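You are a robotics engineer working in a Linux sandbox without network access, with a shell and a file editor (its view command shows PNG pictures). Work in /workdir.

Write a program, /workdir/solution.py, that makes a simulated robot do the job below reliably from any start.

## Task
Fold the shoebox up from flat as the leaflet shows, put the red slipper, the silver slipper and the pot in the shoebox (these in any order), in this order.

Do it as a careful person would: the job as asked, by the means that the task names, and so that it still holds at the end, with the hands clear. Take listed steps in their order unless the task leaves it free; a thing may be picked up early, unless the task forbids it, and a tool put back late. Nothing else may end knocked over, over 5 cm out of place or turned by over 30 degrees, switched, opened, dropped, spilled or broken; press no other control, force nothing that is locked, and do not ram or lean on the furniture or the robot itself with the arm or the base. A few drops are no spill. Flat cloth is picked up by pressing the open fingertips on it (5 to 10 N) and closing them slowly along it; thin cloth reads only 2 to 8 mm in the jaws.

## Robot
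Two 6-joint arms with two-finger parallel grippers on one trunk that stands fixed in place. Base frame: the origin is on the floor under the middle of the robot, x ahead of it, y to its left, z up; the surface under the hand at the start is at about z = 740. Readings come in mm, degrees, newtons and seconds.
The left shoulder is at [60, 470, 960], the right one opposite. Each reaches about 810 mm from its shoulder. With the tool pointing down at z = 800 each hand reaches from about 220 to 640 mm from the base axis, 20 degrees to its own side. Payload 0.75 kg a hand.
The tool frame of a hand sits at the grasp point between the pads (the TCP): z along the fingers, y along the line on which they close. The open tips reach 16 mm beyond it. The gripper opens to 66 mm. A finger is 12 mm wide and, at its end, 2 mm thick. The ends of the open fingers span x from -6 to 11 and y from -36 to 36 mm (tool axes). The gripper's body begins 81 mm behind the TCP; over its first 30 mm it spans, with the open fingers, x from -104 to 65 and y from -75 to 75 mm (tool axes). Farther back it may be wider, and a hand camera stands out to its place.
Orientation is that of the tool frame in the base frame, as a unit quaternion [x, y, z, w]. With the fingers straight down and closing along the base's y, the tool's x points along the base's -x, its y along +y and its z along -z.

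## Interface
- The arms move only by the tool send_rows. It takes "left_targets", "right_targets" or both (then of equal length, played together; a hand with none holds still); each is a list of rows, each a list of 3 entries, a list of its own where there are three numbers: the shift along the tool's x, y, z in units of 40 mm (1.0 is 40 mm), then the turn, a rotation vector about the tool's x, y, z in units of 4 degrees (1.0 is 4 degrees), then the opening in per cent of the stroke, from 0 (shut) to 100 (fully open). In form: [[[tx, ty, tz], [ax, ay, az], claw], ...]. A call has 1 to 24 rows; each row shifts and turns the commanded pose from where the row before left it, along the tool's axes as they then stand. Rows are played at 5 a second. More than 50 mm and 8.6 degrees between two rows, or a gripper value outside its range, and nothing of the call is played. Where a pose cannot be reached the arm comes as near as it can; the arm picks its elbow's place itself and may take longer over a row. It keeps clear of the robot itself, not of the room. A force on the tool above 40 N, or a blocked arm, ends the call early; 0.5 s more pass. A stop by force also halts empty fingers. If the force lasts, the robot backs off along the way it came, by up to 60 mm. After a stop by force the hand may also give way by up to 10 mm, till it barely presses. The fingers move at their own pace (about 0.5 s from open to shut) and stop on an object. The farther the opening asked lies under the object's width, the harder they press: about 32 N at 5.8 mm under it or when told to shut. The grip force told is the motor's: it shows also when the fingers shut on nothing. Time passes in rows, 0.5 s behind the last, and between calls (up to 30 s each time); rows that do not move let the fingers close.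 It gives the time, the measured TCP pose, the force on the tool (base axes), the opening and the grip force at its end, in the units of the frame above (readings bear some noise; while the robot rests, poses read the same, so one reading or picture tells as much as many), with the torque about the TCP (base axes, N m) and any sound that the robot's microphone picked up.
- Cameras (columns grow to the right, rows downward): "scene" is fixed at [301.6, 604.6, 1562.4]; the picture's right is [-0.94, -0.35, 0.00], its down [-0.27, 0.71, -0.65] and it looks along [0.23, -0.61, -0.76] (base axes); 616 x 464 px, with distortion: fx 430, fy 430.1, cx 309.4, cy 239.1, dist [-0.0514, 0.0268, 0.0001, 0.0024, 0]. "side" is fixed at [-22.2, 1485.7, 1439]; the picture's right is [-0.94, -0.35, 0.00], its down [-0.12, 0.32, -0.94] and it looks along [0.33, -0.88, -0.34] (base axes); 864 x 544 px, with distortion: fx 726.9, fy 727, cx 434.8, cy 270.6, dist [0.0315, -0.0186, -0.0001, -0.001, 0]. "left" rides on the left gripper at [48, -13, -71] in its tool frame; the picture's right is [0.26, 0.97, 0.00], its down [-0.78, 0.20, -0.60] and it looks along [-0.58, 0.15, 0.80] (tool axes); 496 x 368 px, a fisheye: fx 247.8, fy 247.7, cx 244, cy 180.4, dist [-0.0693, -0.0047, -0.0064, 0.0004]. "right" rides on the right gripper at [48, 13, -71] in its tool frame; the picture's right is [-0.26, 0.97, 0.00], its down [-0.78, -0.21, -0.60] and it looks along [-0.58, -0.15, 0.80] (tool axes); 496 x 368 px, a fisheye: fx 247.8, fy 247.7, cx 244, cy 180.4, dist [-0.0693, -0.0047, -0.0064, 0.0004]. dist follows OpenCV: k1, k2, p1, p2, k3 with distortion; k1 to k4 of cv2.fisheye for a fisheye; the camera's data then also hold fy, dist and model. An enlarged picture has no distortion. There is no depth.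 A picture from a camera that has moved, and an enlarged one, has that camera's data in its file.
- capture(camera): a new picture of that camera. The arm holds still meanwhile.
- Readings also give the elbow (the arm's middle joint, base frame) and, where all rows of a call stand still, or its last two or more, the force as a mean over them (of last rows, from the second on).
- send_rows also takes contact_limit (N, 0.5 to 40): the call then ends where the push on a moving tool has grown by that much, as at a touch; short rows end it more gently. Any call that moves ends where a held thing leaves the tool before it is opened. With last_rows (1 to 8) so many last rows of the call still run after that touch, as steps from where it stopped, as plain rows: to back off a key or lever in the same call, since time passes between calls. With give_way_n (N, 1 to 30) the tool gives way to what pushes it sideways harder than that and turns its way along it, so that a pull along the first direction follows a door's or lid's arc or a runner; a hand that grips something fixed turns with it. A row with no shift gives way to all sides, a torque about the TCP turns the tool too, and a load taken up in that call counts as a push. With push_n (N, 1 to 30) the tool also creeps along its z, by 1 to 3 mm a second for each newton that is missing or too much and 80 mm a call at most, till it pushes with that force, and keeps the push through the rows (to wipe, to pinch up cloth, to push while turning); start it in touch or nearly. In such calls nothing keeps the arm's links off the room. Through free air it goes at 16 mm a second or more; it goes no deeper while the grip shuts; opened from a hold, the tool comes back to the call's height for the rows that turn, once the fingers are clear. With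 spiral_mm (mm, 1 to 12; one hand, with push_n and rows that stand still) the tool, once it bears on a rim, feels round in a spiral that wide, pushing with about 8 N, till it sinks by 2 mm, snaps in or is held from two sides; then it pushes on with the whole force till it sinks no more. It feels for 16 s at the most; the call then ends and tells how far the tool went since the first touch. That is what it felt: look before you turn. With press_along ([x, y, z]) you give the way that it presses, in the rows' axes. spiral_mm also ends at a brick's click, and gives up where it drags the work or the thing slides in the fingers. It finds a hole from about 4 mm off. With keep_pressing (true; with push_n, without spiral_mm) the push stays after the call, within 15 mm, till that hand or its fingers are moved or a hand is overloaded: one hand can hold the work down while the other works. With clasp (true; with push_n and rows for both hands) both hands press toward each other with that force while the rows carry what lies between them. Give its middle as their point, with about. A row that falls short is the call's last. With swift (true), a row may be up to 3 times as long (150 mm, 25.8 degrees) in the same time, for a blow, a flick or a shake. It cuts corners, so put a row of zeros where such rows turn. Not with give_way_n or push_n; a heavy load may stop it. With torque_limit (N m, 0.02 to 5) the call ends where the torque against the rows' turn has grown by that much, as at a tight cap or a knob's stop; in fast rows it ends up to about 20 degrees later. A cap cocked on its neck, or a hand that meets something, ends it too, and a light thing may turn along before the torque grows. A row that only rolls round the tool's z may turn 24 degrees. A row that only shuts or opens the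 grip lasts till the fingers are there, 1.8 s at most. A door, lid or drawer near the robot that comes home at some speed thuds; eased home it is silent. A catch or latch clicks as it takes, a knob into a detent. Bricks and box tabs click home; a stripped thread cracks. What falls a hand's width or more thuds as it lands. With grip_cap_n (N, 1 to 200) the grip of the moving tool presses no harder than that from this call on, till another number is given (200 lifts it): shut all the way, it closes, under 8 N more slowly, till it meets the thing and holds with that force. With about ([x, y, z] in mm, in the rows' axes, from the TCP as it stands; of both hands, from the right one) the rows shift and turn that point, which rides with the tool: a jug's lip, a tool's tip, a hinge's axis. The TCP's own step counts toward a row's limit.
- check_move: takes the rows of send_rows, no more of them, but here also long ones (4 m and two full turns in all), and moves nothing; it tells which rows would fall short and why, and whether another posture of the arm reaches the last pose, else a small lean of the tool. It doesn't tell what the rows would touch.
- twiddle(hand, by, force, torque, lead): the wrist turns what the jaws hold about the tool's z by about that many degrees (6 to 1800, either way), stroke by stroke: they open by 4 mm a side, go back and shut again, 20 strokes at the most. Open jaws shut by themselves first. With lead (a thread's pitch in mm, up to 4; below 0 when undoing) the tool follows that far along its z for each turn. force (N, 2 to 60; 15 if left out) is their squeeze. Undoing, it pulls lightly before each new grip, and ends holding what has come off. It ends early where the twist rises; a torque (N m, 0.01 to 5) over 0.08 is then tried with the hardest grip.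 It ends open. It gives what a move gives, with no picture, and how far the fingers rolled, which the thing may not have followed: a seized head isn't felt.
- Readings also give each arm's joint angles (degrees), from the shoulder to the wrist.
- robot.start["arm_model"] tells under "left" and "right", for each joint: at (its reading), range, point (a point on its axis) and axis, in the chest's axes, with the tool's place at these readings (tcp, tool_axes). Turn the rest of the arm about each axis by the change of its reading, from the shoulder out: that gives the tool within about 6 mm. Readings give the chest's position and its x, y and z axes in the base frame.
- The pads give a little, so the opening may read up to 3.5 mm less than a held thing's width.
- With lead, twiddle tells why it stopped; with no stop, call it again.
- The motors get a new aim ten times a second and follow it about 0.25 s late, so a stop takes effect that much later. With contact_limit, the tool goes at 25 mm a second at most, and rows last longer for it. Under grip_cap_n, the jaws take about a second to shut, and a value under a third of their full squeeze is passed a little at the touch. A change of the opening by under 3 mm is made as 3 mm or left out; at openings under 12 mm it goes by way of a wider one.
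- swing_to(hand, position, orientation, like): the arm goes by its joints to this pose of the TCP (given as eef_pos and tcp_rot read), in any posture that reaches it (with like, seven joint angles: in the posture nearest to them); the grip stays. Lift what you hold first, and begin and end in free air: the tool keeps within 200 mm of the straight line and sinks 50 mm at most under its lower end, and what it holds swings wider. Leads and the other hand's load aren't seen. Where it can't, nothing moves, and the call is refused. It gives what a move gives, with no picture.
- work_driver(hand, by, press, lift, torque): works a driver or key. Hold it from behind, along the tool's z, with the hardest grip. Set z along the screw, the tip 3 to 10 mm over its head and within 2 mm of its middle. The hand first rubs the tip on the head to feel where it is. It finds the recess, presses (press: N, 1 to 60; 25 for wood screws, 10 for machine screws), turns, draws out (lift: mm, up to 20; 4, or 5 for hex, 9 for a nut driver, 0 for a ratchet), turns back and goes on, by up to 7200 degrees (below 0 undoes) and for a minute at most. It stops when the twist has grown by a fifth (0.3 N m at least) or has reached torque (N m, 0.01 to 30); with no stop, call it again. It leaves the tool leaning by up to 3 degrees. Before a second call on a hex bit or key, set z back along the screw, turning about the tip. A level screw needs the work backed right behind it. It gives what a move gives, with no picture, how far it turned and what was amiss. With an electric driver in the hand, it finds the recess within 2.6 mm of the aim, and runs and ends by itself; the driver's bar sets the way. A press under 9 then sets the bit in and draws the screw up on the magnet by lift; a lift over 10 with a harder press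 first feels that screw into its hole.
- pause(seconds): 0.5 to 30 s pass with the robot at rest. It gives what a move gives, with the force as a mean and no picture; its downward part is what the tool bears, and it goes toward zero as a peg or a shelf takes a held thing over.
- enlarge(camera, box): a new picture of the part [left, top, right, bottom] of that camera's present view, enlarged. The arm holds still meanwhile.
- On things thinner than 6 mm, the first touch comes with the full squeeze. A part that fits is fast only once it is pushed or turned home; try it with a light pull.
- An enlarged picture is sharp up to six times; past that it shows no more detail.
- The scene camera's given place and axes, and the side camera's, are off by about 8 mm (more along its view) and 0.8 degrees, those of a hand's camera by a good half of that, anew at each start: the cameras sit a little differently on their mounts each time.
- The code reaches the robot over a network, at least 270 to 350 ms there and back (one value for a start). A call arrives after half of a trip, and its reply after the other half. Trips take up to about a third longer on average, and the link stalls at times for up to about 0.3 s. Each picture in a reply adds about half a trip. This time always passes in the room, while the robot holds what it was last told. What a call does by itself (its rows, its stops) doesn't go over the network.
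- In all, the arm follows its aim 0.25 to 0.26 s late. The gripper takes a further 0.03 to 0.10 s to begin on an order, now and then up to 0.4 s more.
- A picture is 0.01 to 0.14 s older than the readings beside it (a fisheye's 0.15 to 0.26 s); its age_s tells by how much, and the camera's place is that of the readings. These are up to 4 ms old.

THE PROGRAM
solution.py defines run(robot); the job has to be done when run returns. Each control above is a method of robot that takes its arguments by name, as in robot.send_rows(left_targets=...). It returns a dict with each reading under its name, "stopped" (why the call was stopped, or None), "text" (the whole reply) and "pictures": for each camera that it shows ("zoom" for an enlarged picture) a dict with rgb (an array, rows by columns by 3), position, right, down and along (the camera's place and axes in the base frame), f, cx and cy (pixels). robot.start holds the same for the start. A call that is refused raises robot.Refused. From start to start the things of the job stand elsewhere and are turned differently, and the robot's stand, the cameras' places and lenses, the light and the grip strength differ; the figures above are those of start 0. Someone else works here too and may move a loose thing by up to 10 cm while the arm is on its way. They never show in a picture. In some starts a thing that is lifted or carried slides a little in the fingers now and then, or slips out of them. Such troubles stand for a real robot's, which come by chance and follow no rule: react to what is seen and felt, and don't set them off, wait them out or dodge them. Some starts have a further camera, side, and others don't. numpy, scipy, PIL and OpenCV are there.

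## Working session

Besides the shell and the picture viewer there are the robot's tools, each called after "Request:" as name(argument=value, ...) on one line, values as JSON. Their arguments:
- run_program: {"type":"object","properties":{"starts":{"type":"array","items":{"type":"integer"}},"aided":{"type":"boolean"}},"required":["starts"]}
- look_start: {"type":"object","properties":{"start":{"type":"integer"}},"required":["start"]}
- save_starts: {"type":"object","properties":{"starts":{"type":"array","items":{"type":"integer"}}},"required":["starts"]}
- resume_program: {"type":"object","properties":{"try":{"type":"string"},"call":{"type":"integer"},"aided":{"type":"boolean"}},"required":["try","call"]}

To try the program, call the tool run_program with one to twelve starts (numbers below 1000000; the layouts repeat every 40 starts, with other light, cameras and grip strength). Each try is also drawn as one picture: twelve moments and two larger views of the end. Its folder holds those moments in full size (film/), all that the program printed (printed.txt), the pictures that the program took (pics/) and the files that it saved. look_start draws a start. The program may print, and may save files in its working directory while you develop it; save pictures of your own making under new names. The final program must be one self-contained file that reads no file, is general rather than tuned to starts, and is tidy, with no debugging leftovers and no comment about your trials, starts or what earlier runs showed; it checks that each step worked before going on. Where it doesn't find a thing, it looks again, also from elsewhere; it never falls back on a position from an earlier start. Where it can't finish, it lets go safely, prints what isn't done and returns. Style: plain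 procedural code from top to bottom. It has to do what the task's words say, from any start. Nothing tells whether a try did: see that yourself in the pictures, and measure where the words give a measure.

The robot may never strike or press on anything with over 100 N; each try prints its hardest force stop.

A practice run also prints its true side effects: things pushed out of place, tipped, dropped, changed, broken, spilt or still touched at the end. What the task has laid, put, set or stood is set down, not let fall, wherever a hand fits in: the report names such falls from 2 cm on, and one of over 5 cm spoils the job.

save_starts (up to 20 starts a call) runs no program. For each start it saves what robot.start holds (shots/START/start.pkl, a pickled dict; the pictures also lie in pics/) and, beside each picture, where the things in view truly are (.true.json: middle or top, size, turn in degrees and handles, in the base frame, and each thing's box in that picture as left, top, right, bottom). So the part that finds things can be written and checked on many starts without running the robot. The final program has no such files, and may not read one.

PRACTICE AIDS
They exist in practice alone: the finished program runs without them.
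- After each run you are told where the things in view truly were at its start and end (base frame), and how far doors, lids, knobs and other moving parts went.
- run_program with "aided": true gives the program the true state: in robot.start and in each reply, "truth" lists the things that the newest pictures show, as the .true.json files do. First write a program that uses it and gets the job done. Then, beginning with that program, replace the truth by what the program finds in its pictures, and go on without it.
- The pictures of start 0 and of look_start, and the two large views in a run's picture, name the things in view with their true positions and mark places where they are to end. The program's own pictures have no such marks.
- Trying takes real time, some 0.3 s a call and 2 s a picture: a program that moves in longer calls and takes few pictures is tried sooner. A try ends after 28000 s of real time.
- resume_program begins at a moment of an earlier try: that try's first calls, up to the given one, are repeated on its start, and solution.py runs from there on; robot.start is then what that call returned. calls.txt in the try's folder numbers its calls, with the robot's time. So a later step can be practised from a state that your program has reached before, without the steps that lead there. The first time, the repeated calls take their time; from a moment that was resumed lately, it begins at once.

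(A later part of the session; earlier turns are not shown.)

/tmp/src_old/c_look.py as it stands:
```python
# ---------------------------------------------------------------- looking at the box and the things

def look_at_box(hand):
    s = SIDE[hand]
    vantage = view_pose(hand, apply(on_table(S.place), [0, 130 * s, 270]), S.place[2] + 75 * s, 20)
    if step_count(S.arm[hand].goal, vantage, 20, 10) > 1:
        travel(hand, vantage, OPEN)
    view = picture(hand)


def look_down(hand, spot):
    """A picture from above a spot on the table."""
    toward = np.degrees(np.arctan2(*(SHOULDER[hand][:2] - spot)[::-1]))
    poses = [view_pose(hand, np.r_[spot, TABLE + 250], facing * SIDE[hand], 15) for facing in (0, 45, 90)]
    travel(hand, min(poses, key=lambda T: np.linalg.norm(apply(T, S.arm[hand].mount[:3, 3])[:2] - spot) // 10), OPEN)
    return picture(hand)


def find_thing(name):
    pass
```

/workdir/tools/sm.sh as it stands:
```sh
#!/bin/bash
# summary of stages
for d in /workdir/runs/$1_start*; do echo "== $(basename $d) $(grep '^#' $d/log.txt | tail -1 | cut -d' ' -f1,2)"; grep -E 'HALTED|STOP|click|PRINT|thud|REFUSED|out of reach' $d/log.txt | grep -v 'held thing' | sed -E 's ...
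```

```bash
cd /workdir; cat src/c_look.py src/d_fold.py
```

```text
# ---------------------------------------------------------------- looking for the things

SLIPPERS = ('red slipper', 'silver slipper')
THINGS = SLIPPERS + ('pot',)
# One side of a slipper's rim from toe to heel, and points on its toe cap: along it, across it and up.
SLIPPER_RIM = [(-60, 3, 12), (-55, 11, 12), (-47, 17, 12), (-36, 21, 13), (-22, 23, 16), (-10, 21, 20), (0, 19, 21), (12, 17, 24),
               (25, 15, 27), (38, 12, 30), (50, 8, 33), (58, 3, 35)]
TOE_CAP = [(-52, 5, 16), (-44, 12, 18), (-26, 14, 22), (-25, 4, 25)]


def shape_of(name):
    """A thing's size, points on it as it shows from above, points just beside it, and the score of a full match."""
    if name == 'pot':
        ring = np.array([heading(a) for a in range(0, 360, 30)])
        return SimpleNamespace(length=37, width=37, on=np.r_[ring * 15, ring[::2] * 8] + W * 39, off=ring * 23 + W * 39, turns=[0], full=1.0)
    rim, cap = (np.r_[half, np.multiply(half, [1, -1, 1])] for half in (SLIPPER_RIM, TOE_CAP))
    outward = np.c_[rim[:, 0] - rim[:, 0].clip(-38, 46), rim[:, 1], 0 * rim[:, 2]]
    beside = rim + 9 * outward / np.linalg.norm(outward, axis=1, keepdims=True)
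    return SimpleNamespace(length=127, width=52, on=np.r_[rim, cap], off=beside, turns=range(0, 360, 10), full=0.85)


SHAPES = {name: shape_of(name) for name in THINGS}


def ramp(values, low, high):
    return np.clip((values - low) / (high - low), 0, 1)


def busy_map(view):
    """How sharply the brightness changes at each pixel."""
    grey = view.light.mean(-1)
    return np.hypot(cv2.Sobel(grey, cv2.CV_32F, 1, 0), cv2.Sobel(grey, cv2.CV_32F, 0, 1)) / 8


def thing_evidence(view, table):
    """For each thing, how much each pixel looks like it. Colours are taken against that of the wood."""
    place = pixels(view, table)
    place = place[(sample(S.arm[view.camera].clear_view & view.lit, place) > 0.99) & (sample(view.magenta, place) < 0.1)]
    if len(place) < 20:
        return {}
    red, green, blue = (view.light[..., k] - np.median(sample(view.light[..., k], place)) for k in range(3))
    busy = busy_map(view)
    busy = ramp(cv2.GaussianBlur(busy, (0, 0), 0.8) - np.median(sample(busy, place)), 0.01, 0.05)
    near_red = cv2.dilate(ramp(red - green, 0.3, 0.7), disc(3))
    pale = ramp(blue - green, 0.08, 0.17) * ramp(np.maximum(red + blue - 2 * green - 0.15, view.magenta), 0.18, 0.08)
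    return {'red slipper': np.maximum(busy * near_red, ramp(red - green, 0.9, 1.2)),
            'silver slipper': np.maximum(busy, pale) * (1 - 0.7 * near_red) * ramp(red - green, 0.7, 0.3),
            'pot': pale * ramp(green, -0.5, -0.2)}


def match_shape(view, evidence, shape, poses):
    """How well the shape fits at each of the poses (x, y, turn). What cannot be seen counts against it."""
    clear = S.arm[view.camera].clear_view & cv2.dilate(np.uint8(view.lit), disc(12))

    def mean_at(points, unseen):
        flat = (poses[:, :2] @ [1, 1j])[:, None] + np.exp(1j * np.radians(poses[:, 2:])) * (points[:, :2] @ [1, 1j])
        points = np.stack([flat.real, flat.imag, TABLE + points[:, 2] + 0 * flat.real], -1)
        values = sample(cv2.GaussianBlur(np.where(clear, evidence, unseen), (0, 0), 0.8), pixels(view, points), unseen)
        return np.where(on_map(S.off_leaflet, cast(view.pose[:3, 3], points)) > 0, values, unseen).mean(1)

    return mean_at(shape.on, 0.0) - 0.7 * mean_at(shape.off, 0.7)


def grid(*axes):
    return np.stack(np.meshgrid(*axes, indexing='ij'), -1).reshape(-1, len(axes))


def spot_things(view):
    """The things that show in a hand's picture."""
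    offsets = grid(*[np.arange(-330, 331, 6.0)] * 2)
    spots = view.pose[:2, 3] + offsets[np.hypot(*offsets.T) < 0.9 * (view.pose[2, 3] - TABLE)]
    spots = spots[(on_map(S.inside_table, spots) > 5) & (on_map(S.off_leaflet, spots) > 10)]
    table, found = np.c_[spots, np.full(len(spots), TABLE)], {}
    for name, evidence in thing_evidence(view, table).items():
        shape = SHAPES[name]
        nearby = cv2.blur(evidence * S.arm[view.camera].clear_view, (41, 41) if name in SLIPPERS else (15, 15))
        likely = spots[np.argsort(-sample(nearby, pixels(view, table + W * shape.on[:, 2].mean())))[:900]]
        poses = np.c_[np.repeat(likely, len(shape.turns), 0), np.tile(shape.turns, len(likely))]
        for size in (2, 0.7, 0):
            scores = match_shape(view, evidence, shape, poses)
            best = poses[scores.argmax()]
            poses = best + size * grid(*[np.arange(-3, 4)] * 3)
        found[name] = SimpleNamespace(centre=best[:2], turn=best[2], length=shape.length, width=shape.width, score=scores.max() / shape.full)
    return {name: thing for name, thing in found.items() if thing.score > 0.62 and not any(
        other.score > thing.score and min(distance_to(other, thing.centre), distance_to(thing, other.centre)) < 5 for other in found.values())}


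def distance_to(thing, points):
    """How far points lie from a thing's outline."""
    axis, half = heading(thing.turn)[:2], (thing.length - thing.width) / 2
    offset = points[..., :2] - thing.centre
    return np.linalg.norm(offset - np.clip(offset @ axis, -half, half)[..., None] * axis, axis=-1) - thing.width / 2


def look_down(spot):
    """A picture from above a spot on the table, taken by the hand on that side."""
    hand = 'left' if spot[1] > 0 else 'right'
    poses = [view_pose(hand, np.r_[spot, TABLE + 250], facing * SIDE[hand], 15) for facing in (0, 45, 90)]
    park(OTHER[hand])
    travel(hand, min(poses, key=lambda T: np.linalg.norm(apply(T, S.arm[hand].mount[:3, 3])[:2] - spot) // 10), OPEN)
    return picture(hand)


def find_thing(name, glimpses=()):
    """Look for a thing where it was last seen or glimpsed, and then all over the table, till it shows straight below."""
    glimpsed = sorted((things[name] for things in glimpses if name in things), key=lambda thing: -thing.score)
    spots = [S.things[name].centre] if name in S.things else [thing.centre for thing in glimpsed]
    tour = grid(np.arange(250.0, 600, 110), np.arange(-600.0, 601, 150))
    tour = tour[(on_map(S.inside_table, tour) > 0) & (on_map(S.off_leaflet, tour) > 40)]
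    spots += sorted(tour, key=lambda spot: np.linalg.norm(spot - (spots[0] if spots else S.place[:2])))
    visited = []
    while spots:
        spot = spots.pop(0)
        if all(np.linalg.norm(spot - other) > 30 for other in visited):
            visited.append(spot)
            thing = spot_things(look_down(spot)).get(name)
            if thing and np.linalg.norm(thing.centre - spot) < 40:
                S.things[name] = thing
                return thing
            if thing:
                spots.insert(0, thing.centre)
    raise Stuck(f'the {name} is not to be seen')


# ---------------------------------------------------------------- looking at the box

# Where a hand looks at its own end of the box from, given as for the calibration.
VANTAGES = ((0, 140, 280, 75, 20, 0), (-110, 150, 250, 75, 20, 15), (90, 190, 260, 75, 25, -15))


def picture_of_box(hand, vantage):
    u, v, height, facing, lean, side_lean = vantage
    s = SIDE[hand]
    pose = view_pose(hand, apply(on_table(S.place), [u, v * s, height]), S.place[2] + facing * s, lean, side_lean * s)
    if step_count(S.arm[hand].goal, pose, 20, 10) > 1:
        travel(hand, pose, OPEN)
    view = picture(hand)
    view.lit = view.lit & (S.arm[hand].clear_view > 0)
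    return view


def has_clicked():
    """Whether both tabs of the end wall in work have clicked home."""
    return S.heard.count('click') >= 2


def with_angles(part, angles):
    """The folds with a part at these angles: a wall's or an ear's one, or an end's outer wall and the bend at its top."""
    folds = {**S.folds, part: angles[0]}
    if part in WALL_NAME.values():
        folds.update({f'{hand} {part} ear': np.interp(angles[0], [60, 85], [0, -35]) for hand in HANDS})
    if 'outer' in part:
        folds.update({part.replace('outer', name): angles[1] / 2 for name in ('top', 'inner')})
    return folds


def scan_part(views, part):
    """Set a part to the angles at which the box best covers the pink, and its raised edges lie on sharp lines."""
    cell, size, evidence = 1.5, 400, []
    table = np.c_[S.place[:2] + (grid(*[np.arange(size)] * 2) - size // 2) * cell, np.full(size * size, TABLE)]
    for view in views:
        pink = sample(np.clip((view.magenta - 0.05) / 0.1, -1, 1) * view.lit, pixels(view, table)) * (on_map(S.off_leaflet, table) > 0)
        sharp = (ramp(cv2.GaussianBlur(busy_map(view), (0, 0), 1.2), 0.02, 0.09) - 0.3) * S.arm[view.camera].clear_view
        evidence.append((view, pink.reshape(size, size) * cell ** 2, sharp))
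    edged = part.replace('outer', 'inner')

    def agreement(angles):
        folds = with_angles(part, angles)
        marks = apply(panel_frames(S.place, folds)[edged], MARKS[edged][:, 0])
        marks = marks[marks[:, 2] > TABLE + 25]
        return sum((pink * shadow(view.pose[:3, 3], S.place, folds, cell, size)).sum() + 20 * sample(sharp, pixels(view, marks)).sum()
                   for view, pink, sharp in evidence)

    if 'outer' in part:
        choices = grid(np.arange(0, 121, 7.5), np.arange(0, 181, 20))
    else:
        choices = grid(np.arange(-45 if 'ear' in part else 0, 131, 3))
    for step in (3, 1, 0):
        best = max(choices, key=agreement)
        choices = np.clip(best + step * grid(*([np.arange(-2, 3), np.arange(-4, 5, 2)][:len(best)])), -50 * ('ear' in part), 180)
    if 'outer' in part and 70 < best[0] < 106 and (best[1] > 130 or has_clicked()):
        best = 90, 180
    S.folds = with_angles(part, best)


def fit_box(view):
    """Fit the box's place and its standing walls and ears to its outline. Gives the share of the outline that fits."""
    hand, eye = view.camera, view.pose[:3, 3]
    free = [name for name in ('front', 'back', f'{hand} front ear', f'{hand} back ear') if abs(S.folds[name]) > 20]
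    spread = np.r_[8, 8, 3, np.full(len(free), 0.7 if S.folds[f'{hand} outer'] > 75 else 3)]
    chosen = outline_marks(eye, S.place, S.folds)

    def state(x):
        return S.place + x[:3], {**S.folds, **{name: S.folds[name] + change for name, change in zip(free, x[3:])}}

    def project(x):
        return pixels(view, np.concatenate([apply(T, chosen[name]) for name, T in faces(eye, *state(x)).items()]))

    x, _, visible, matched = fit_edges(view, project, spread, (10, 7, 5, 3, 3))
    S.place, S.folds = state(x)
    return matched.sum() / max(40, visible.sum())


def read_box(views, part):
    """Find the angles of the part in doubt and the box's place by turns. Gives the share of the outline that fits."""
    for _ in range(2):
        if part:
            scan_part(views, part)
        share = fit_box(views[0])
    return share


def look_at_box(hand):
    """Find where the box lies and how the part in doubt stands. If that is not as expected, look from two more sides."""
    part = S.doubt if S.doubt and not S.doubt.startswith(OTHER[hand]) else None
    expected = dict(S.folds)
    for shift, turn in ((0, 0) if part else (50, 12), (130, 30), (130, 30), (400, 60), (50, 12)):
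        views, before, S.folds = [picture_of_box(hand, VANTAGES[0])], S.place, dict(expected)
        if shift:
            wider = [picture('scene'), picture_of_box(hand, VANTAGES[1])] if shift > 200 else []
            S.place = search_box(views + wider, S.place, S.folds, shift, turn)[0]
        share = read_box(views, part)
        surprise = max(abs(S.folds[name] - expected[name]) for name in expected) > 15
        if part and (share < 0.75 or surprise or 'outer' in part and not has_clicked()):
            share = read_box(views + [picture_of_box(hand, vantage) for vantage in VANTAGES[1:]], part)
        if share > 0.65 and np.linalg.norm((S.place - before) * [1, 1, 3]) < 45:
            S.doubt, S.box_seen = None if part else S.doubt, True
            return
        if share < 0.4:
            S.place = before
    S.folds = expected
    raise Halted('the shoebox is not to be made out')
# ---------------------------------------------------------------- folding

WALL_GRIP, EAR_GRIP, EAR_GRIP_HEIGHT = 55.0, 50.0, 40.0
PIN_FORCE, DRAG_FORCE = 20.0, 14.0
OVERBEND = 160.0
# The tips of the inner and the outer finger, as (v, z), that roll an end wall in.
ROLL = (((175, 135), (220, 95)), ((175, 72), (220, 32)), ((135, 74), (180, 30)), ((97, 74), (142, 30)), ((75, 74), (120, 36)),
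        ((62, 66), (108.5, 38)), ((64, 50), (108.5, 32)), ((70, 34), (108, 24)), ((82, 20), (107.5, 18)),
        ((86, 14), (108.5, 17)))


def jaw_pose(hand, out, reach, height, jaws, tilt=0):
    """In the box frame: the jaws close along `out`, with the outer fingertip at this reach and height, lower by `tilt`."""
    along, across = -W * cos(tilt) - out * sin(tilt), out * cos(tilt) - W * sin(tilt)
    way_round = np.sign(np.cross(across, along) @ (-SIDE[hand] * V if out[0] else -U))
    tip = out * reach + W * height + V * SIDE[hand] * WALL_GRIP * abs(out[0])
    return tool_pose(tip, along, across * way_round, way_round * jaws / 2)


def pin_pose(hand, u, v, lean, roll=0):
    """In the box frame: shut fingers on the flat card, leaning to their own side, the camera toward the other."""
    s = SIDE[hand]
    return tool_pose([u, v * s, CARD + 6 * sin(lean)], -W * cos(lean) - V * s * sin(lean), V * sin(roll) - U * s * cos(roll))


def panel_pose(hand, out, hinge, angle, jaws, length=WALL, under=1.0):
    """The outer fingertip behind a panel that stands at this angle, at least `under` below its edge."""
    if angle > 84:
        return jaw_pose(hand, out, hinge + (length - 13) * cos(angle) + sin(angle) - 1, (length - 13) * sin(angle) - cos(angle) + 1, jaws)
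    tilt, under = np.interp(angle, [45, 84], [8, 0]), max(under, np.interp(angle, [45, 84], [0, 13]))
    inset = np.interp(angle, [0, 20, 70, 84], [1, 3, 3, 1.5]) + under * sin(tilt)
    return jaw_pose(hand, out, hinge + length * cos(angle) - inset, length * sin(angle) - under, jaws, tilt)


def ear_pose(hand, across, angle, turn=None):
    """The jaws astride an ear that stands at this angle."""
    s = SIDE[hand]
    swung, turned = (about_z(np.radians(a) * across * s) for a in (angle, angle if turn is None else turn))
    grip = [across * HALF_WIDTH, s * EAR_HINGE, EAR_GRIP_HEIGHT] + swung @ [across, s * EAR_GRIP, 0]
    return tool_pose(grip, -W, turned @ U * across * s)


def roll_pose(hand, inner, outer):
    """The pose and the opening that put the fingertips at these places."""
    along, up = np.subtract(outer, inner)
    jaws = np.hypot(along, up)
    return jaw_pose(hand, V * SIDE[hand], *outer, jaws, np.degrees(np.arctan2(-up, along))), jaws


def seat_pose(hand):
    """Shut fingertips on the inner edge of an end wall's top."""
    s = SIDE[hand]
    return tool_pose([0, 101 * s, WALL + CARD], -W * cos(8) - V * s * sin(8), U * s)


def at_box(pose=None, jaws=None, force=None):
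    """A waypoint given in the box frame."""
    box = on_table(S.place)
    return way(None if pose is None else box @ pose, jaws, None if force is None else box[:3, :3] @ force)


def fingertip(hand, out):
    """Where the outer fingertip is, as its distance along `out` and its height."""
    tips = apply(np.linalg.inv(on_table(S.place)) @ here(hand), [[0, side * opening(hand) / 2, TIP] for side in (1, -1)])
    tip = max(tips, key=lambda tip: tip @ out)
    return tip @ out, tip[2]


def astray(hand):
    return np.linalg.norm(here(hand)[:3, 3] - S.arm[hand].goal[:3, 3])


def press_on(poses, force):
    """Set shut fingers on the box and keep them pressing."""
    targets = {hand: on_table(S.place) @ pose for hand, pose in poses.items()}
    targets = {hand: T for hand, T in targets.items() if not S.arm[hand].force.any() or step_count(S.arm[hand].goal, T, 10, 5) > 1}
    for hand, T in targets.items():
        travel(hand, T, 3)
    if targets:
        move_both({hand: [way(shifted(T, W * 15))] for hand, T in targets.items()}, mm=20)
        move_both({hand: [way(T), way(force=-W * force)] for hand, T in targets.items()}, mm=5)


def meet_edge(hand, out, edge, jaws, tilt):
    """Set the outer fingertip on the table beside a raw edge and slide it against that edge."""
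    def at(beyond, height, force=None):
        return at_box(jaw_pose(hand, out, edge + beyond, height, jaws, tilt), jaws, force)

    move(hand, at(8, 6), mm=18, degrees=4)
    move(hand, at(7, 0), at(7, 0, -7 * W), at(6, 0, -5 * W), at(-2, 0, -5 * W - 10 * out), mm=2.5)
    if fingertip(hand, out)[0] > edge + 0.5:
        move(hand, at(-3, 0, -3 * W - 13 * out), wait=1)
    return at(-1, 0, -9 * W - 7 * out)


def loosen_edge(hand, out, edge):
    """Rock the hand over onto its inner fingertip, so that the outer one takes the flat edge up a little
    by friction. Let go, the edge stays a hair over the table, which gives the finger a hold under it."""
    jaws = OPEN - 4
    travel(hand, at_box(jaw_pose(hand, out, edge + 8, 0, jaws, 4))[0], jaws)
    pressed = meet_edge(hand, out, edge, jaws, 4)
    rocked = [at_box(jaw_pose(hand, out, edge - 1, max(0, CARD - jaws * sin(tilt)), jaws, tilt)) for tilt in (1.5, -1.7)]
    move(hand, pressed, *rocked, degrees=0.7)
    move(hand, way(jaws=OPEN, force=NO_FORCE), way(), at_box(jaw_pose(hand, out, edge + 8, 6, OPEN)), mm=5)


def raise_panel(hand, out, hinge, first, last, length=WALL):
    """Get the outer fingertip behind a panel that stands at the first angle, and swing it up to the last."""
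    scale = WALL / length
    flat = length * sin(first) < 20
    first = scale if flat else min(first, 84)
    edge, height = hinge + length * cos(first), length * sin(first)
    if flat:
        loosen_edge(hand, out, edge)
        move(hand, meet_edge(hand, out, edge, OPEN, 8), at_box(force=-7 * out))
    else:
        beside = at_box(jaw_pose(hand, out, edge + 10, max(0, height - 14), OPEN, 8 * cos(first)))
        travel(hand, beside[0], OPEN, max(110, height + 20))
        move(hand, beside)

    def at(angle):
        jaws = np.interp(angle - max(first, 55), [0, 35], [OPEN, 26])
        inward = np.interp(angle, [2, 8, 45, 84, 160], [7, 1 + 6 * scale, 1 + 6 * scale, 3, 1])
        push = W * min(0.2 * angle, 3 * scale) * cos(angle) - out * inward
        return at_box(panel_pose(hand, out, hinge, angle, jaws, length, min(height, 14)), jaws, push)

    angles = [first + 1.2 * scale]
    while angles[-1] < last:
        angles.append(min(last, angles[-1] + np.clip(angles[-1] / 6, 1.2 * scale, 8 * scale)))
    move(hand, *map(at, angles), mm=12)


def fold_wall(hand, across):
    """Raise a long wall and crease it so far that it springs back to upright."""
    name, out = WALL_NAME[across], U * across
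    angle = S.folds[name]
    top = S.creased[name] = min(170, S.creased[name] + (90 - angle) / 0.75 * (angle > 70))
    raise_panel(hand, out, HALF_WIDTH, angle, top)
    push = 4
    for _ in range(5):
        missing = np.degrees(np.arcsin(np.clip((fingertip(hand, out)[1] - 1.9) / 44, -1, 1))) - (180 - top)
        if missing < 1 or push >= 28:
            break
        push = min(28, push + min(8, 1 + missing))
        move(hand, way(force=-W * push), wait=1)
    back = [at_box(panel_pose(hand, out, HALF_WIDTH, a, 26)) for a in np.linspace(top - 10, 85, 8)]
    move(hand, way(force=NO_FORCE), *back, at_box(jaw_pose(hand, out, HALF_WIDTH + 13, 44, 26)), mm=12)


def fold_ear(hand, across):
    """Pinch an ear and turn it in, so far that it springs back to lie across the end."""
    angle = S.folds[f'{hand} {WALL_NAME[across]} ear']
    astride = at_box(ear_pose(hand, across, angle, max(angle, -15)))
    travel(hand, astride[0], 50)
    move(hand, astride)
    angle = max(angle, -15)
    move(hand, at_box(ear_pose(hand, across, angle), 0), mm=8, wait=2, grip_cap_n=200)
    turning = np.r_[np.arange(angle, OVERBEND - 4, 8), OVERBEND, OVERBEND, np.arange(OVERBEND - 7, 95, -7)]
    move(hand, *(at_box(ear_pose(hand, across, a)) for a in turning), at_box(ear_pose(hand, across, 90), 24), way(), mm=12, degrees=8.1)


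def raise_end(hand, first):
    """Swing the whole end up against the ears, and crease its flap over the top of the outer wall."""
    out = V * SIDE[hand]
    raise_panel(hand, out, HALF_LENGTH, first, 90, FLAP_EDGE - HALF_LENGTH)
    arc = [at_box(shifted(panel_pose(hand, out, HALF_LENGTH, a, 26, WALL + 4), W * WALL), 26, -3 * out * sin(a)) for a in range(100, 161, 10)]
    move(hand, *arc, way(force=NO_FORCE), *arc[-3:0:-2], at_box(jaw_pose(hand, out, 150, 125, 26), force=NO_FORCE), mm=12)


def roll_end(hand):
    """Push the outer wall upright, roll the inner wall over the ears, and stroke it down into its slots."""
    out = V * SIDE[hand]
    poses = [at_box(*roll_pose(hand, *tips)) for tips in ROLL]
    move(hand, *poses[:2], mm=20, grip_cap_n=200)
    for first, last in ((2, 6), (6, 8), (8, 10)):
        move(hand, *poses[first:last], mm=6, degrees=3)
        if astray(hand) > 14:
            raise Halted('the end wall does not give')

    def at(height, jaws, force=None):
        return at_box(jaw_pose(hand, out, 107, height, jaws, -8), jaws, force)

    for pull in (7, 10):
        move(hand, way(jaws=15, force=NO_FORCE), at(19, 15), at(19, 8), way(), way(), mm=4)
        move(hand, at(18, 8, pull * out - 6 * W), at(5, 8, pull * (out - 1.8 * W)), mm=2, wait=1)
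        if has_clicked():
            break
    move(hand, way(force=NO_FORCE), at_box(jaw_pose(hand, out, 113, 20, 24), 24), mm=12)


def fold_end(hand, _):
    outer, bend = S.folds[f'{hand} outer'], S.folds[f'{hand} top'] + S.folds[f'{hand} inner']
    S.heard = ''
    if outer < 30 or bend < 15:
        raise_end(hand, outer + bend / 2)
    else:
        pose, jaws = roll_pose(hand, *ROLL[0])
        travel(hand, at_box(pose)[0], jaws)
    roll_end(hand)
    if not has_clicked():
        press_on({hand: seat_pose(hand)}, 24)
```

```bash
cd /workdir; cat src/e_plan.py src/f_pack.py src/g_run.py; cat solution.py; cat dev/wrap.py dev/watch.py
```

```text
# ---------------------------------------------------------------- where to do each step

PLACES = np.array([(x, y, turn) for x in range(280, 521, 10) for y in range(-200, 201, 10) for turn in range(-30, 31, 10)], float)
PLACE_FRAMES = np.array([on_table(place) for place in PLACES])
FLOOR_CORNERS = PANELS['floor'].outline


def footprint(folds):
    """Points round the box, in its own frame."""
    corners = np.concatenate([apply(T, PANELS[name].outline) for name, T in panel_frames(np.zeros(3), folds).items()])
    hull = cv2.convexHull(corners[:, :2].astype(np.float32))[:, 0]
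    rim = np.concatenate([np.linspace(a, b, 4, endpoint=False) for a, b in zip(hull, np.roll(hull, -1, 0))])
    return np.c_[rim, np.zeros(len(rim))]


def option(hand, pin, poses, support, reach):
    """A way to do a step with this hand: the other's pin and the poses that must be in reach, the points
    that must lie over the table, and where the fingers reach beyond the box."""
    pin = pin_pose(OTHER[hand], *pin)
    return SimpleNamespace(hand=hand, pin=pin, poses=[(hand, pose) for pose in poses] + [(OTHER[hand], pin)],
                           support=np.array(support), reach=np.array(reach))


def wall_step(across):
    name, out, options = WALL_NAME[across], U * across, []
    for hand, s in SIDE.items():
        poses = [jaw_pose(hand, out, WALL_EDGE + 8, 0, OPEN, 8)] + [panel_pose(hand, out, HALF_WIDTH, a, 26) for a in (90, OVERBEND)]
        tip = out * (WALL_EDGE + 14) + V * s * WALL_GRIP
        options.append(option(hand, (-45 * across, 22, 20), poses, [tip, [-60, 50, 0], [-60, -50, 0]], [tip + out * 5]))
    return SimpleNamespace(name=f'the {name} wall', act=fold_wall, across=across, part=name, options=options, bounds={name: (85, 101)},
                           result={name: 90, f'left {name} ear': -35, f'right {name} ear': -35})


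def ear_step(hand, across):
    name = f'{hand} {WALL_NAME[across]} ear'
    poses = [ear_pose(hand, across, angle, max(angle, -15)) for angle in (-35, *np.linspace(-15, OVERBEND, 10))]
    options = [option(hand, (0, 50, 17), poses, FLOOR_CORNERS * 0.8, [poses[0][:3, 3] + U * across * 30])]
    return SimpleNamespace(name=f'the {name}', act=fold_ear, across=across, part=name, options=options, bounds={name: (60, 115)}, result={name: 82})


def end_step(hand):
    out = V * SIDE[hand]
    poses = [jaw_pose(hand, out, *spot) for spot in ((FLAP_EDGE + 8, 0, OPEN, 8), (106, 105, 26), (60, 73, 26), (107, 5, 8, -8))]
    poses += [seat_pose(hand), *(roll_pose(hand, *tips)[0] for tips in ROLL)]
    tip = out * (FLAP_EDGE + 30)
    options = [option(hand, (0, 50, 17), poses, [*FLOOR_CORNERS * 0.8, out * (FLAP_EDGE + 8) - U * 10], [tip + U * 25, tip - U * 25])]
    layers = [f'{hand} {name}' for name in ('outer', 'top', 'inner')]
    result = dict.fromkeys(layers + [f'{hand} front ear', f'{hand} back ear'], 90)
    return SimpleNamespace(name=f'the {hand} end wall', act=fold_end, across=0, part=f'{hand} outer', options=options, result=result,
                           bounds=dict.fromkeys(layers, (75, 106)))


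def packing_step():
    poses = [(hand, tool_pose([0, v * s, 8], -W, V)) for hand, s in SIDE.items() for v in (70, 16)]
    options = [SimpleNamespace(hand='left', poses=poses, support=FLOOR_CORNERS, reach=np.zeros((0, 3)))]
    return SimpleNamespace(name='packing', options=options, result={})


def all_steps():
    """The steps in the leaflet's order, each with the points round the box before it."""
    steps = [wall_step(1), wall_step(-1), *(ear_step(hand, across) for hand in HANDS for across in (-1, 1)),
             end_step('right'), end_step('left'), packing_step()]
    folds = dict(S.folds)
    for step in steps:
        step.rim = footprint(folds)
        folds.update(step.result)
        step.margin = margins(step, PLACE_FRAMES).max(0)
    return steps


def least_on(layer, frames, points):
    return on_map(layer, np.swapaxes(frames[:, :3, :3] @ points.T + frames[:, :3, 3:], 1, 2)).min(1)


def margins(step, frames):
    """For each option of the step and each place of the box, by how much (about mm) it can be done there."""
    return np.array([np.min([*(slack(hand, frames @ pose) for hand, pose in way_to.poses),
                             least_on(S.inside_table, frames, way_to.support),
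                             least_on(S.off_leaflet, frames, np.r_[step.rim, way_to.reach]) - 6], 0) for way_to in step.options])


def best_option(step):
    return step.options[margins(step, on_table(S.place)[None]).argmax()]


def suits(step, place):
    return margins(step, on_table(place)[None]).max() >= min(3, step.margin.max() - 10)


def best_place(steps, place):
    """The place that suits the first step, and as many of the next ones as may be."""
    margin = np.minimum.accumulate([step.margin for step in steps])
    count = max(1, (margin.max(1) >= 12).sum())
    way_there = np.linalg.norm((PLACES - place) * [1, 1, 3], axis=1)
    return PLACES[np.argmax(np.minimum(margin[count - 1], 30) - 0.03 * way_there)]


def route(start, end, rim):
    """Places from start to end, curving toward the robot as far as needed to keep off the leaflet."""
    shares = np.linspace(0, 1, 13)[:, None]
    routes = [start + (end - start) * shares - U * bow * np.sin(np.pi * shares) ** 0.7 for bow in (0, 15, 30, 50)]
    room = [least_on(S.off_leaflet, np.array([on_table(place) for place in places[2:-1]]), rim).min() for places in routes]
    return routes[np.argmax(np.minimum(room, 10))]


def drag_box(end):
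    """Slide the box over the table under the fingertips of both hands."""
    places, poses = route(S.place, end, footprint(S.folds)), {}
    frames = np.array([on_table(place) for place in places])
    for hand in HANDS:
        flat = max(abs(S.folds[f'{hand} {name}']) for name in ('outer', 'top', 'inner')) < 6
        spots = [(u, 50, 17, roll) for u in (0, -35, 35) for roll in (0, 90)]
        spots += [(u, v, lean, roll) for u in (0, -40, 40) for v in (145, 195) for lean in (10, 20) for roll in (0, 45, 90)] * flat

        def merit(spot):
            pose = pin_pose(hand, *spot)
            room = min(slack(hand, frames @ pose).min(), least_on(S.inside_table, frames, pose[None, :3, 3]).min() - 15)
            return min(room, 20) - 0.02 * (abs(spot[1] - 145) + abs(spot[0]) + spot[2] + spot[3] / 10)

        poses[hand] = pin_pose(hand, *max(spots, key=merit))
    for hand in HANDS:
        if S.arm[hand].goal[1, 3] * SIDE[hand] < 300:
            park(hand)
    press_on(poses, DRAG_FORCE)
    paths = {}
    for hand, pose in poses.items():
        steps = np.diff((frames @ pose)[:, :3, 3], axis=0)
        pulls = 0.3 * steps / (np.linalg.norm(steps, axis=1, keepdims=True) + 0.1)
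        paths[hand] = [way(T @ pose, force=(pull - W) * DRAG_FORCE) for T, pull in zip(frames[1:], pulls)]
    move_both(paths, mm=12, degrees=3)
    move_both({hand: [way(force=NO_FORCE), way(lifted(S.arm[hand].goal, 15)), way(lifted(S.arm[hand].goal, 110))] for hand in HANDS}, mm=18)
    S.place = end.copy()


# ---------------------------------------------------------------- moving the things

GRIP_FORCE, GRIP_HEIGHT, HOVER = 14, 7.0, 75.0
LEANS = [(along, across) for along in (0, -12, 12, -24, 24) for across in (0, -8, 8, -16, 16)]


def carry_path(start, end, lean):
    """Tool poses at the table's level between two grips (x, y, turn), the fingers leaning along and across the thing."""
    along, across = np.tan(np.radians(lean))
    return np.array([tool_pose([x, y, TABLE + GRIP_HEIGHT + 15 * abs(across)], heading(turn) * along + heading(turn + 90) * across - W,
                               heading(turn + 90)) for x, y, turn in np.linspace(start, end, 12)])


def in_box_frame(points):
    return (points - S.place[:2]) @ about_z(np.radians(S.place[2]))[:2, :2]


def inside_walls(points):
    """How far points lie inside the walls of the folded box."""
    return ([HALF_WIDTH, EAR_HINGE] - abs(in_box_frame(points))).min(-1)


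def grips_on(name):
    """The grips (x, y, turn) that a thing allows, each with the room that its open fingertips have."""
    thing, grips = S.things[name], []
    for turn in np.arange(0, 360, 20) if name == 'pot' else thing.turn + np.array([0, 180]):
        across, choices = heading(turn + 90)[:2], []
        for aside in (0, -7, 7):
            tips = thing.centre + np.outer(aside + np.array([-35, 35]), across)
            room = [distance_to(other, tips).min() - 7 for other in S.things.values() if other is not thing]
            if S.folds['front'] > 70:
                room.append((inside_walls(tips) * np.sign(inside_walls(thing.centre))).min() - 3)
            choices.append((np.r_[thing.centre + aside * across, turn], min(15, *room) - 0.6 * abs(aside)))
        grips.append(max(choices, key=lambda choice: choice[1]))
    return grips


def plan_carry(name, spot, end_turn):
    """The hand, the first and the last grip and the lean with which a thing is best brought to the spot."""
    best = (-np.inf,)
    for grip, room in grips_on(name):
        for change in [0] if end_turn is None else (end_turn - grip[2] + 90) % 180 - 90 + np.array([0, -180, 180]):
            for lean in LEANS:
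                plan, worth = (grip, np.r_[spot, grip[2] + change], lean), room - np.abs(lean) @ [0.25, 0.8] - 0.01 * abs(change)
                if worth + 15 > best[0]:
                    path = carry_path(*plan)
                    poses = np.array([path[0], path[-1], *(shifted(T, W * HOVER) for T in path)])
                    for hand in HANDS:
                        reach = slack(hand, poses).min()
                        best = max(best, (worth + min(reach, 15) + 3 * min(reach, 0), hand, *plan), key=lambda plan: plan[0])
    return best[1:]


def hover_over(name, spot, end_turn):
    """Bring a hand over a thing and see that it is still there. Gives the hand and its path to the spot."""
    hand, start, end, lean = plan_carry(name, spot, end_turn)
    park(OTHER[hand])
    travel(hand, carry_path(start, end, lean)[0], OPEN, HOVER)
    thing = spot_things(picture(hand)).get(name)
    if thing:
        change = np.r_[thing.centre - S.things[name].centre, 0 if name == 'pot' else (thing.turn - start[2] + 90) % 180 - 90]
        if abs(change).max() < 20:
            return hand, carry_path(start + change, end, lean)
    raise Halted(f'the {name} is no longer where it was')


def carry(name, spot, end_turn, floor, height):
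    """Pick a thing up, carry it at this height and set it down at the spot."""
    hand, path = hover_over(name, spot, end_turn)
    end = shifted(path[-1], W * floor)

    def holding(*waypoints, **options):
        move(hand, *waypoints, persist=0, **options)
        if opening(hand) < 18:
            raise Halted(f'the {name} is not in the jaws')

    try:
        move(hand, way(shifted(path[0], W * 55)), way(path[0]), mm=10)
        if astray(hand) > 8:
            raise Halted(f'the fingers do not get round the {name}')
        holding(way(jaws=0), wait=2, grip_cap_n=GRIP_FORCE)
        holding(way(shifted(path[0], W * height)), mm=12)
        holding(*(way(shifted(T, W * height)) for T in path[1:]), mm=25, degrees=8)
        holding(way(shifted(end, W * 10)), mm=12)
        holding(way(end, force=-2 * W), mm=4, wait=1)
        S.things[name].centre = np.array(spot)
    except Halted:
        with suppress(Halted):
            if S.arm[hand].jaws == 0:
                holding(way(), wait=3)
                move(hand, way(shifted(S.arm[hand].goal, W * (end[2, 3] - S.arm[hand].goal[2, 3]))), mm=6, contact_limit=10)
        raise
    finally:
        let_go(hand, min(OPEN, opening(hand) + 12))


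def work_area(steps):
    """A map of how far each point lies from where the box and the fingers will go."""
    place, points = S.place, []
    for k, step in enumerate(steps):
        stations = [place]
        if not suits(step, place):
            stations = route(place, best_place(steps[k:], place), step.rim)
        place = stations[-1]
        points += [apply(on_table(station), step.rim) for station in stations]
        points += [apply(on_table(place), way_to.reach) for way_to in step.options]
    cells = (np.concatenate(points)[:, :2] - [MAP_X, MAP_Y]) / CELL
    area = cv2.fillConvexPoly(np.zeros(MAP_SHAPE, np.uint8), cv2.convexHull(np.int32(cells[:, ::-1].round())), 1)
    return distance_transform_edt(1 - area) * CELL


def set_aside(name, away):
    """Move a thing off the work area, if it lies there."""
    thing, points = find_thing(name), map_points()
    if away[distance_to(thing, points) < 0].min() > 25:
        return
    clear = [distance_to(other, points) - 35 for other in S.things.values() if other is not thing]
    room = np.min([away - 45, S.inside_table - 30, S.off_leaflet - 40, points[..., 0] - 230, *clear], 0) - thing.length / 2
    reach = 530 - np.linalg.norm((points - SHOULDER['left' if thing.centre[1] > 0 else 'right'])[..., :2], axis=-1)
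    cost = np.linalg.norm(points[..., :2] - thing.centre, axis=-1) - 20 * np.minimum(0, np.minimum(room, reach))
    carry(name, points.reshape(-1, 3)[cost.argmin(), :2], None, 0, 48)


def clear_table(steps):
    away = work_area(steps)
    for name in THINGS:
        attempt(set_aside, name, away)


def packing_order():
    """Each thing's v in the box and its turn there: the slippers side by side, the pot in the end nearest to it."""
    along = {name: in_box_frame(thing.centre)[1] for name, thing in S.things.items()}
    side = np.sign(along['pot'])
    far, near = sorted(SLIPPERS, key=lambda name: along[name] * side)
    return (far, -52 * side, 0), (near, 13 * side, 0), ('pot', 67 * side, 90)


def put_in(name, v, turn):
    """Set a thing down in the box. One that has slipped into it is laid right, if the fingers have room."""
    if inside_walls(find_thing(name).centre) < 15 or max(room for _, room in grips_on(name)) > -2:
        carry(name, apply(on_table(S.place), [0, v, 0])[:2], S.place[2] + turn, CARD, 70)
        if inside_walls(find_thing(name).centre) < 15:
            raise Halted(f'the {name} has not landed in the shoebox')
# ---------------------------------------------------------------- the job

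def attempt(action, *arguments, tries=5):
    """Do an action. Where it halts, let go, take the hands away and begin it anew."""
    for _ in range(tries):
        try:
            return action(*arguments)
        except Halted as halt:
            reason = str(halt)
            for hand in sorted(HANDS, key=lambda hand: S.arm[hand].force[2] < -10):
                let_go(hand, 30 * (S.arm[hand].force[2] > -10))
            for hand in HANDS:
                park(hand)
            S.box_seen = False
    raise Stuck(reason)


def place_box(steps):
    """See to it that the box lies where the first of the steps can be done."""
    for _ in range(4):
        if not S.box_seen:
            hand = best_option(steps[0]).hand
            park(OTHER[hand])
            look_at_box(hand)
        if suits(steps[0], S.place):
            return
        drag_box(best_place(steps, S.place))
        S.box_seen = False
    raise Halted(f'the shoebox does not come within reach for {steps[0].name}')


def is_done(step):
    return all(low <= S.folds[name] <= high for name, (low, high) in step.bounds.items())


def do_step(steps):
    """Do the first of the steps while the other hand holds the box down, and look whether it has worked."""
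    step = steps[0]
    if not S.box_seen:
        look_at_box(best_option(step).hand)
        clear_table(steps)
    place_box(steps)
    way_to = best_option(step)
    hand, holder = way_to.hand, OTHER[way_to.hand]
    if S.arm[hand].force.any():
        park(hand)
    press_on({holder: way_to.pin}, PIN_FORCE)
    look_at_box(hand)
    if step_count(S.arm[holder].goal, on_table(S.place) @ way_to.pin, 20, 10) > 1:
        raise Halted('the shoebox has moved')
    for _ in range(2):
        if not is_done(step):
            S.doubt = step.part
            step.act(hand, step.across)
            S.folds.update(step.result)
            look_at_box(hand)
    if not is_done(step):
        raise Halted(f'{step.name} does not stay folded')


def pack(step, *slot):
    S.box_seen = False
    place_box([step])
    put_in(*slot)


def run(robot):
    begin(robot)
    to_do = ['folding the shoebox', *(f'putting the {name} in it' for name in THINGS)]
    try:
        views = attempt(calibrate)
        map_table(views)
        mask_fingers(views)
        glimpses = [spot_things(view) for view in views]
        for name in THINGS:
            attempt(find_thing, name, glimpses)
        steps = all_steps()
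        clear_table(steps)
        for k in range(len(steps) - 1):
            attempt(do_step, steps[k:])
        to_do.remove('folding the shoebox')
        for name, v, turn in packing_order():
            attempt(pack, steps[-1], name, v, turn, tries=8)
            to_do.remove(f'putting the {name} in it')
    except Stuck as trouble:
        print(f'Not done: {", ".join(to_do)} ({trouble}).')
    for hand in HANDS:
        park(hand)
import sys; sys.path.insert(0,'/workdir/dev')
import wrap, watch
def run(robot):
    m,spy=wrap.setup(robot,stages=('calibrate','set_aside','drag_box','do_step','put_in'))
    watch.watch(m,spy)
    m.run(spy)
import sys,os,pickle,types,glob,time,inspect,traceback,copy
import numpy as np
np.set_printoptions(precision=1,suppress=True,linewidth=250)
def source(): return ''.join(open(f).read() for f in sorted(glob.glob('/workdir/src/[a-z]_*.py')))
def load(keep=False):
    m=types.ModuleType('sol'); src=source(); sys.modules['sol']=m
    if keep: open('sol_used.py','w').write(src)
    exec(compile(src,os.path.abspath('sol_used.py') if keep else 'sol','exec'),m.__dict__); return m
LOG=None
def log(*a): print(*a,file=LOG,flush=True)
def short(t): return ''.join(w[0] for w in t['name'][8:].split()).upper()
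ORDER=('FW','BW','LFE','LBE','RFE','RBE','LOW','LWT','LIW','ROW','RWT','RIW')
def true_place(T):
    b=T['shoebox']; a0=np.radians((b['yaw']+180)%180-90); H={short(t):t for t in T.values() if 'pivot' in t}
    M={'FW':(-76,0),'BW':(76,0),'LOW':(0,105.7),'ROW':(0,-105.7)}
    p=np.array([(0,0)]+[M[k] for k in M if k in H],float); q=np.array([b['centre'][:2]]+[H[k]['pivot'][:2] for k in M if k in H],float)
    pc,qc=p.mean(0),q.mean(0); a=np.angle((((q-qc)@[1,1j])*np.conj((p-pc)@[1,1j])).sum()+8000*np.exp(1j*a0)); c=qc@[1,1j]-np.exp(1j*a)*(pc@[1,1j])
    return np.array([c.real,c.imag,np.degrees(a)])
class Spy:
    def __init__(s,robot,m,n=0):
        s.r=robot; s.m=m; s.n=n; s.start=robot.start; s.Refused=robot.Refused; s.T={}; s.last=''; s.place=None; s.t=0; s.shots=[]; s.eat(robot.start)
    def eat(s,r):
        T={t['name']:t for t in r.get('truth',[])}; s.T.update(T); s.t=r.get('time',s.t)
        if 'shoebox' in T: s.place=true_place(T)
    def folds(s): return {short(t):t['now'] for t in s.T.values() if 'now' in t}
    def state(s):
        if s.place is None: return ''
        F=s.folds(); return f"[{s.place[0]:.0f} {s.place[1]:.0f} {s.place[2]:.1f}] "+' '.join(f"{k}={F[k]:.0f}" for k in ORDER if k in F and abs(F[k])>.6)
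    def __getattr__(s,name):
        def f(**k):
            fr=[x for x in traceback.extract_stack() if x.filename.endswith('sol_used.py')]
            who=[x for x in fr if x.name not in ('play','move_both','move','swing','picture','travel','park','<listcomp>','holding','rise')]
            tag=f'{who[-1].name}:{who[-1].lineno}' if who else ''
            try: r=getattr(s.r,name)(**k)
            except s.Refused as e: s.n+=1; log(f'#{s.n} {tag} {name} REFUSED',str(e)[:200]); raise
            s.n+=1; s.eat(r); S=s.m.S; out=''
            if name=='capture':
                s.shots.append(dict(n=s.n,tag=tag,camera=k['camera'],T=copy.deepcopy(s.T),place=s.place,folds=s.folds(),S=snap(S),pic=r['pictures'][k['camera']]))
                pickle.dump(s.shots.pop(),open(f'shot_{s.n:04d}.pkl','wb'))
            if 'time' in r:
                old=S.reply; S.reply=r
                for h in ('left','right'):
                    if h+'_targets' in k:
                        e=s.m.here(h)[:3,3]-S.arm[h].goal[:3,3]; out+=f" {h[0].upper()}{e.round(0)} F{np.array(r[h+'_force']).round(0)} o{r[h+'_opening']:.1f}/{r[h+'_finger_force']:.0f}"
                S.reply=old
            far=[l for l in r.get('text','').split('\n') if 'out of reach' in l or 'falls short' in l or 'fell short' in l]
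            st=s.state(); new=' '.join(x for x in st.replace(' ','_',2).split() if x not in s.last.replace(' ','_',2).split()); s.last=st
            log(f"#{s.n} {s.t:.0f}s {tag} {name[:4] if name!='send_rows' else ''}{out}".replace('. ',' ').replace('.]',']'),new,('STOP '+r['stopped'][:100]) if r.get('stopped') else '',r.get('heard') or '',*far)
            return r
        return f
def snap(S): return pickle.dumps({k:v for k,v in vars(S).items() if k not in ('robot','reply','steps')}|{'reply':{k:v for k,v in S.reply.items() if k not in('pictures','truth','text')}})
def setup(robot,resume=None,stages=()):
    global LOG; LOG=open('log.txt','w'); m=load(True); spy=Spy(robot,m,resume[1] if resume else 0)
    if resume:
        vars(m.S).update(pickle.load(open(f'/workdir/runs/{resume[0]}/state_{resume[1]:04d}.pkl','rb'))); m.S.robot=spy
    def stage(name):
        g=getattr(m,name)
        def f(*a,**k):
            open(f'state_{spy.n:04d}.pkl','wb').write(snap(m.S)); log(f'> {name} {a[0][0].name if name=="do_step" else a[0] if name in ("carry","drag_box","put_in","set_aside") else ""} @{spy.n} {spy.state()}')
            try: r=g(*a,**k)
            except m.Halted as e: log(f'< {name} @{spy.n} HALTED {str(e)[:100]}',spy.state()); raise
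            log(f'< {name} @{spy.n} ->',r if isinstance(r,(bool,np.bool_,float,int,str,type(None))) else '',f'est {m.S.place}' if hasattr(m.S,'place') else '',spy.state()); open(f'state_{spy.n:04d}.pkl','wb').write(snap(m.S)); return r
        setattr(m,name,f)
    for n in stages: stage(n)
    m.print=lambda *a:(log('PRINT',*a),print(*a))
    return m,spy
NAMES={'FW':'front','BW':'back','LFE':'left front ear','LBE':'left back ear','RFE':'right front ear','RBE':'right back ear','LOW':'left outer','LWT':'left top','LIW':'left inner','ROW':'right outer','RWT':'right top','RIW':'right inner'}
def gauge(m,spy):
    m.S.G=m.on_table(m.S.place)@np.linalg.inv(m.on_table(spy.place))
def in_my_frame(m,place):
    T=m.S.G@m.on_table(place); return np.array([T[0,3],T[1,3],np.degrees(np.arctan2(T[1,0],T[0,0]))])
def true_thing(m,spy,name):
    t=spy.T[name]; p=in_my_frame(m,[*t['centre'][:2],t['yaw']+90]); return types.SimpleNamespace(centre=p[:2],turn=p[2],length=t['size'][1],width=t['size'][0])
"""logs what the vision finds beside the truth (if there is any); changes nothing"""
import wrap, numpy as np
from wrap import log
def watch(m,spy):
    S=m.S; mt,lb,ft,rb,pc=m.map_table,m.look_at_box,m.find_thing,m.read_box,m.plan_carry
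    def map_table(v):
        mt(v)
        if spy.place is not None: wrap.gauge(m,spy)
    def read_box(views,part):
        q=rb(views,part); F=spy.folds(); h=views[0].camera
        e=S.place-wrap.in_my_frame(m,spy.place) if spy.place is not None else ''
        log(f'  box {len(views)}v {part} q={q:.2f} at {S.place} err {e}',' '.join(f"{k}={S.folds[n]:.0f}"+(f"({F[k]:.0f})" if k in F and abs(F[k]-S.folds[n])>4 else '') for k,n in wrap.NAMES.items() if not n.startswith(m.OTHER[h]) and (abs(S.folds[n])>2 or abs(F.get(k,0))>2)))
        return q
    def find(name,*a):
        t=ft(name,*a); e=''
        if name in spy.T: u=wrap.true_thing(m,spy,name); e=f'err {t.centre-u.centre} {(t.turn-u.turn+90)%180-90:.0f}'
        log(f'  found {name} {t.centre} {t.turn:.0f} s={t.score:.2f} inbox {m.in_box_frame(t.centre)} {e}'); return t
    def plan(*a):
        p=pc(*a); log('  plan',*p); return p
    m.map_table,m.find_thing,m.read_box,m.plan_carry=map_table,find,read_box,plan
```

```bash
cd /workdir; tools/sm.sh 044 150 | cut -c1-170
```

```text
== 044_start2 #348 739s
< set_aside @69 HALTED the silver slipper is no longer where it was [344 32 12.1] 
#286 611s roll_end:1156 L[-2 2 -3] F[ 4 -12 9] o8.8/4 BW=89 LWT=89 LIW=92 click, click
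 [348.9 10.5 -0.5] [343 15 -0.4] FW=89 BW=89 LFE=90 LBE=90 RFE=90 RBE=90 LOW=90 LWT=89 LIW=90 ROW=90 RWT=89 RIW=91
== 044_start41 #344 727s
#249 522s press_on:1052 R[ 0 -1 2] F[ 0 0 26] o4.0/0 FW=87 BW=87 RWT=88 RIW=91 click, click
#282 599s roll_end:1156 L[-3 2 -2] F[ 3 -11 15] o8.6/3 [368_-9_1.5] FW=89 LWT=89 LIW=92 click, click
 [372.6 -0.7 2.3] [369 -2 2.0] FW=89 BW=89 LFE=90 LBE=90 RFE=90 RBE=90 LOW=90 LWT=88 LIW=91 ROW=90 RWT=88 RIW=91
== 044_start43 #363 759s
#264 548s roll_end:1156 R[-2 -2 -1] F[-3 3 15] o8.6/4 FW=87 BW=87 RWT=89 RIW=92 click, click
#301 629s roll_end:1156 L[-3 0 -1] F[ 2 -11 16] o8.6/4 [371_-12_3.0] FW=89 LWT=89 LIW=92 click, click
 [368.1 3.5 3.1] [371 -2 2.7] FW=89 BW=89 LFE=90 LBE=90 RFE=90 RBE=90 LOW=90 LWT=88 LIW=91 ROW=90 RWT=88 RIW=91
== 044_start44 #482 956s
#173 348s fold_ear:1128 L[-21 -9 -3] F[1 2 0] o0.9/28 [410_27_3.8] FW=91 LFE=-9 RFE=-45 ROW=1 STOP row 2 (right hand): the force on the tool passed it
< do_step @173 HALTED row 2 (right hand): the force on the tool passed its limit at 40 N (the readings are from [410 27 3.8] FW=91 BW=86 LFE=-9 LBE=-3
< do_step @209 HALTED the shoebox is not to be made out [411 28 3.8] FW=91 BW=86 LFE=-24 LBE=-34 RFE=-45 RBE=-35
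< do_step @257 HALTED the shoebox is not to be made out [410 29 4.2] FW=90 BW=85 LFE=80 LBE=-33 RFE=-45 RBE=-34
#370 726s roll_end:1156 R[-3 -2 -3] F[-2 8 18] o8.8/4 [355_2_0.4] FW=87 BW=87 RWT=88 RIW=92 click, click
#409 814s roll_end:1156 L[-2 0 -1] F[ 3 -12 15] o8.5/5 [354_3_0.2] FW=89 LWT=89 LIW=92 click, click
 [350.8 13.4 1.3] [356 14 1.2] FW=89 BW=89 LFE=90 LBE=90 RFE=90 RBE=90 LOW=90 LWT=88 LIW=91 ROW=90 RWT=88 RIW=92
== 044_start46 #401 819s
< do_step @235 HALTED the end wall does not give [372 -13 3.8] FW=82 BW=82 LFE=80 LBE=79 RFE=104 RBE=104 LWT=1 ROW=92 RWT=37 RIW=64
< do_step @294 HALTED the end wall does not give [372 -15 3.7] FW=86 BW=86 LFE=80 LBE=79 RFE=91 RBE=91 ROW=78 RWT=7 RIW=111
< do_step @327 HALTED the end wall does not give [373 -16 3.8] FW=90 BW=86 LFE=80 LBE=79 RFE=102 RBE=89 ROW=80 RWT=9 RIW=110
< do_step @362 HALTED the end wall does not give [372 -15 4.1] FW=89 BW=86 LFE=80 LBE=79 RFE=106 RBE=93 ROW=74 RWT=5 RIW=110
< do_step @395 HALTED the end wall does not give [372 -15 3.9] FW=89 BW=88 LFE=80 LBE=79 RFE=107 RBE=98 ROW=75 RWT=6 RIW=109
PRINT Not done: folding the shoebox, putting the red slipper in it, putting the silver slipper in it, putting the pot in it (the end wall does not giv
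< do_step @395 HALTED the end wall does not give [372 -15 3.9] FW=89 BW=88 LFE=80 LBE=79 RFE=107 RBE=98 ROW=75 RWT=6 RIW=109
== 044_start57 #295 565s
#185 368s fold_ear:1126 L[-0 -0 20] F[ 1 -2 3] o49.6/0 left hand out of reach, approached as far as the arm can: row 4 (row 4: the arm would meet the 
< do_step @185 HALTED out of reach [317 -48 174.0] FW=85 BW=95 LFE=-34 LBE=-42 RFE=-34 RBE=-42 LWT=1 RWT=1
#211 414s fold_ear:1126 L[ 0 0 19] F[ 1 -1 3] o49.6/0 left hand out of reach, approached as far as the arm can: row 4 (row 4: the arm would meet the r
< do_step @211 HALTED out of reach [317 -47 174.0] FW=85 BW=95 LFE=-34 LBE=-42 RFE=-34 RBE=-42 LWT=1 RWT=1
#237 461s fold_ear:1126 L[ 1 -1 20] F[ 1 -3 3] o49.6/0 left hand out of reach, approached as far as the arm can: row 4 (row 4: the arm would meet the 
< do_step @237 HALTED out of reach [318 -47 174.0] FW=85 BW=95 LFE=-34 LBE=-42 RFE=-34 RBE=-42 LWT=1 RWT=1
#263 507s fold_ear:1126 L[ 0 -1 17] F[ 2 -2 3] o49.6/0 left hand out of reach, approached as far as the arm can: row 4 (row 4: the arm would meet the 
< do_step @263 HALTED out of reach [318 -46 174.0] FW=85 BW=95 LFE=-34 LBE=-42 RFE=-34 RBE=-42 LWT=1 RWT=1
#289 552s fold_ear:1126 L[ 1 -1 16] F[ 1 -2 3] o49.6/0 left hand out of reach, approached as far as the arm can: row 4 (row 4: the arm would meet the 
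< do_step @289 HALTED out of reach [318 -47 174.0] FW=85 BW=95 LFE=-34 LBE=-42 RFE=-34 RBE=-42 LWT=1 RWT=1
PRINT Not done: folding the shoebox, putting the red slipper in it, putting the silver slipper in it, putting the pot in it (out of reach).
< do_step @289 HALTED out of reach [318 -47 174.0] FW=85 BW=95 LFE=-34 LBE=-42 RFE=-34 RBE=-42 LWT=1 RWT=1
```

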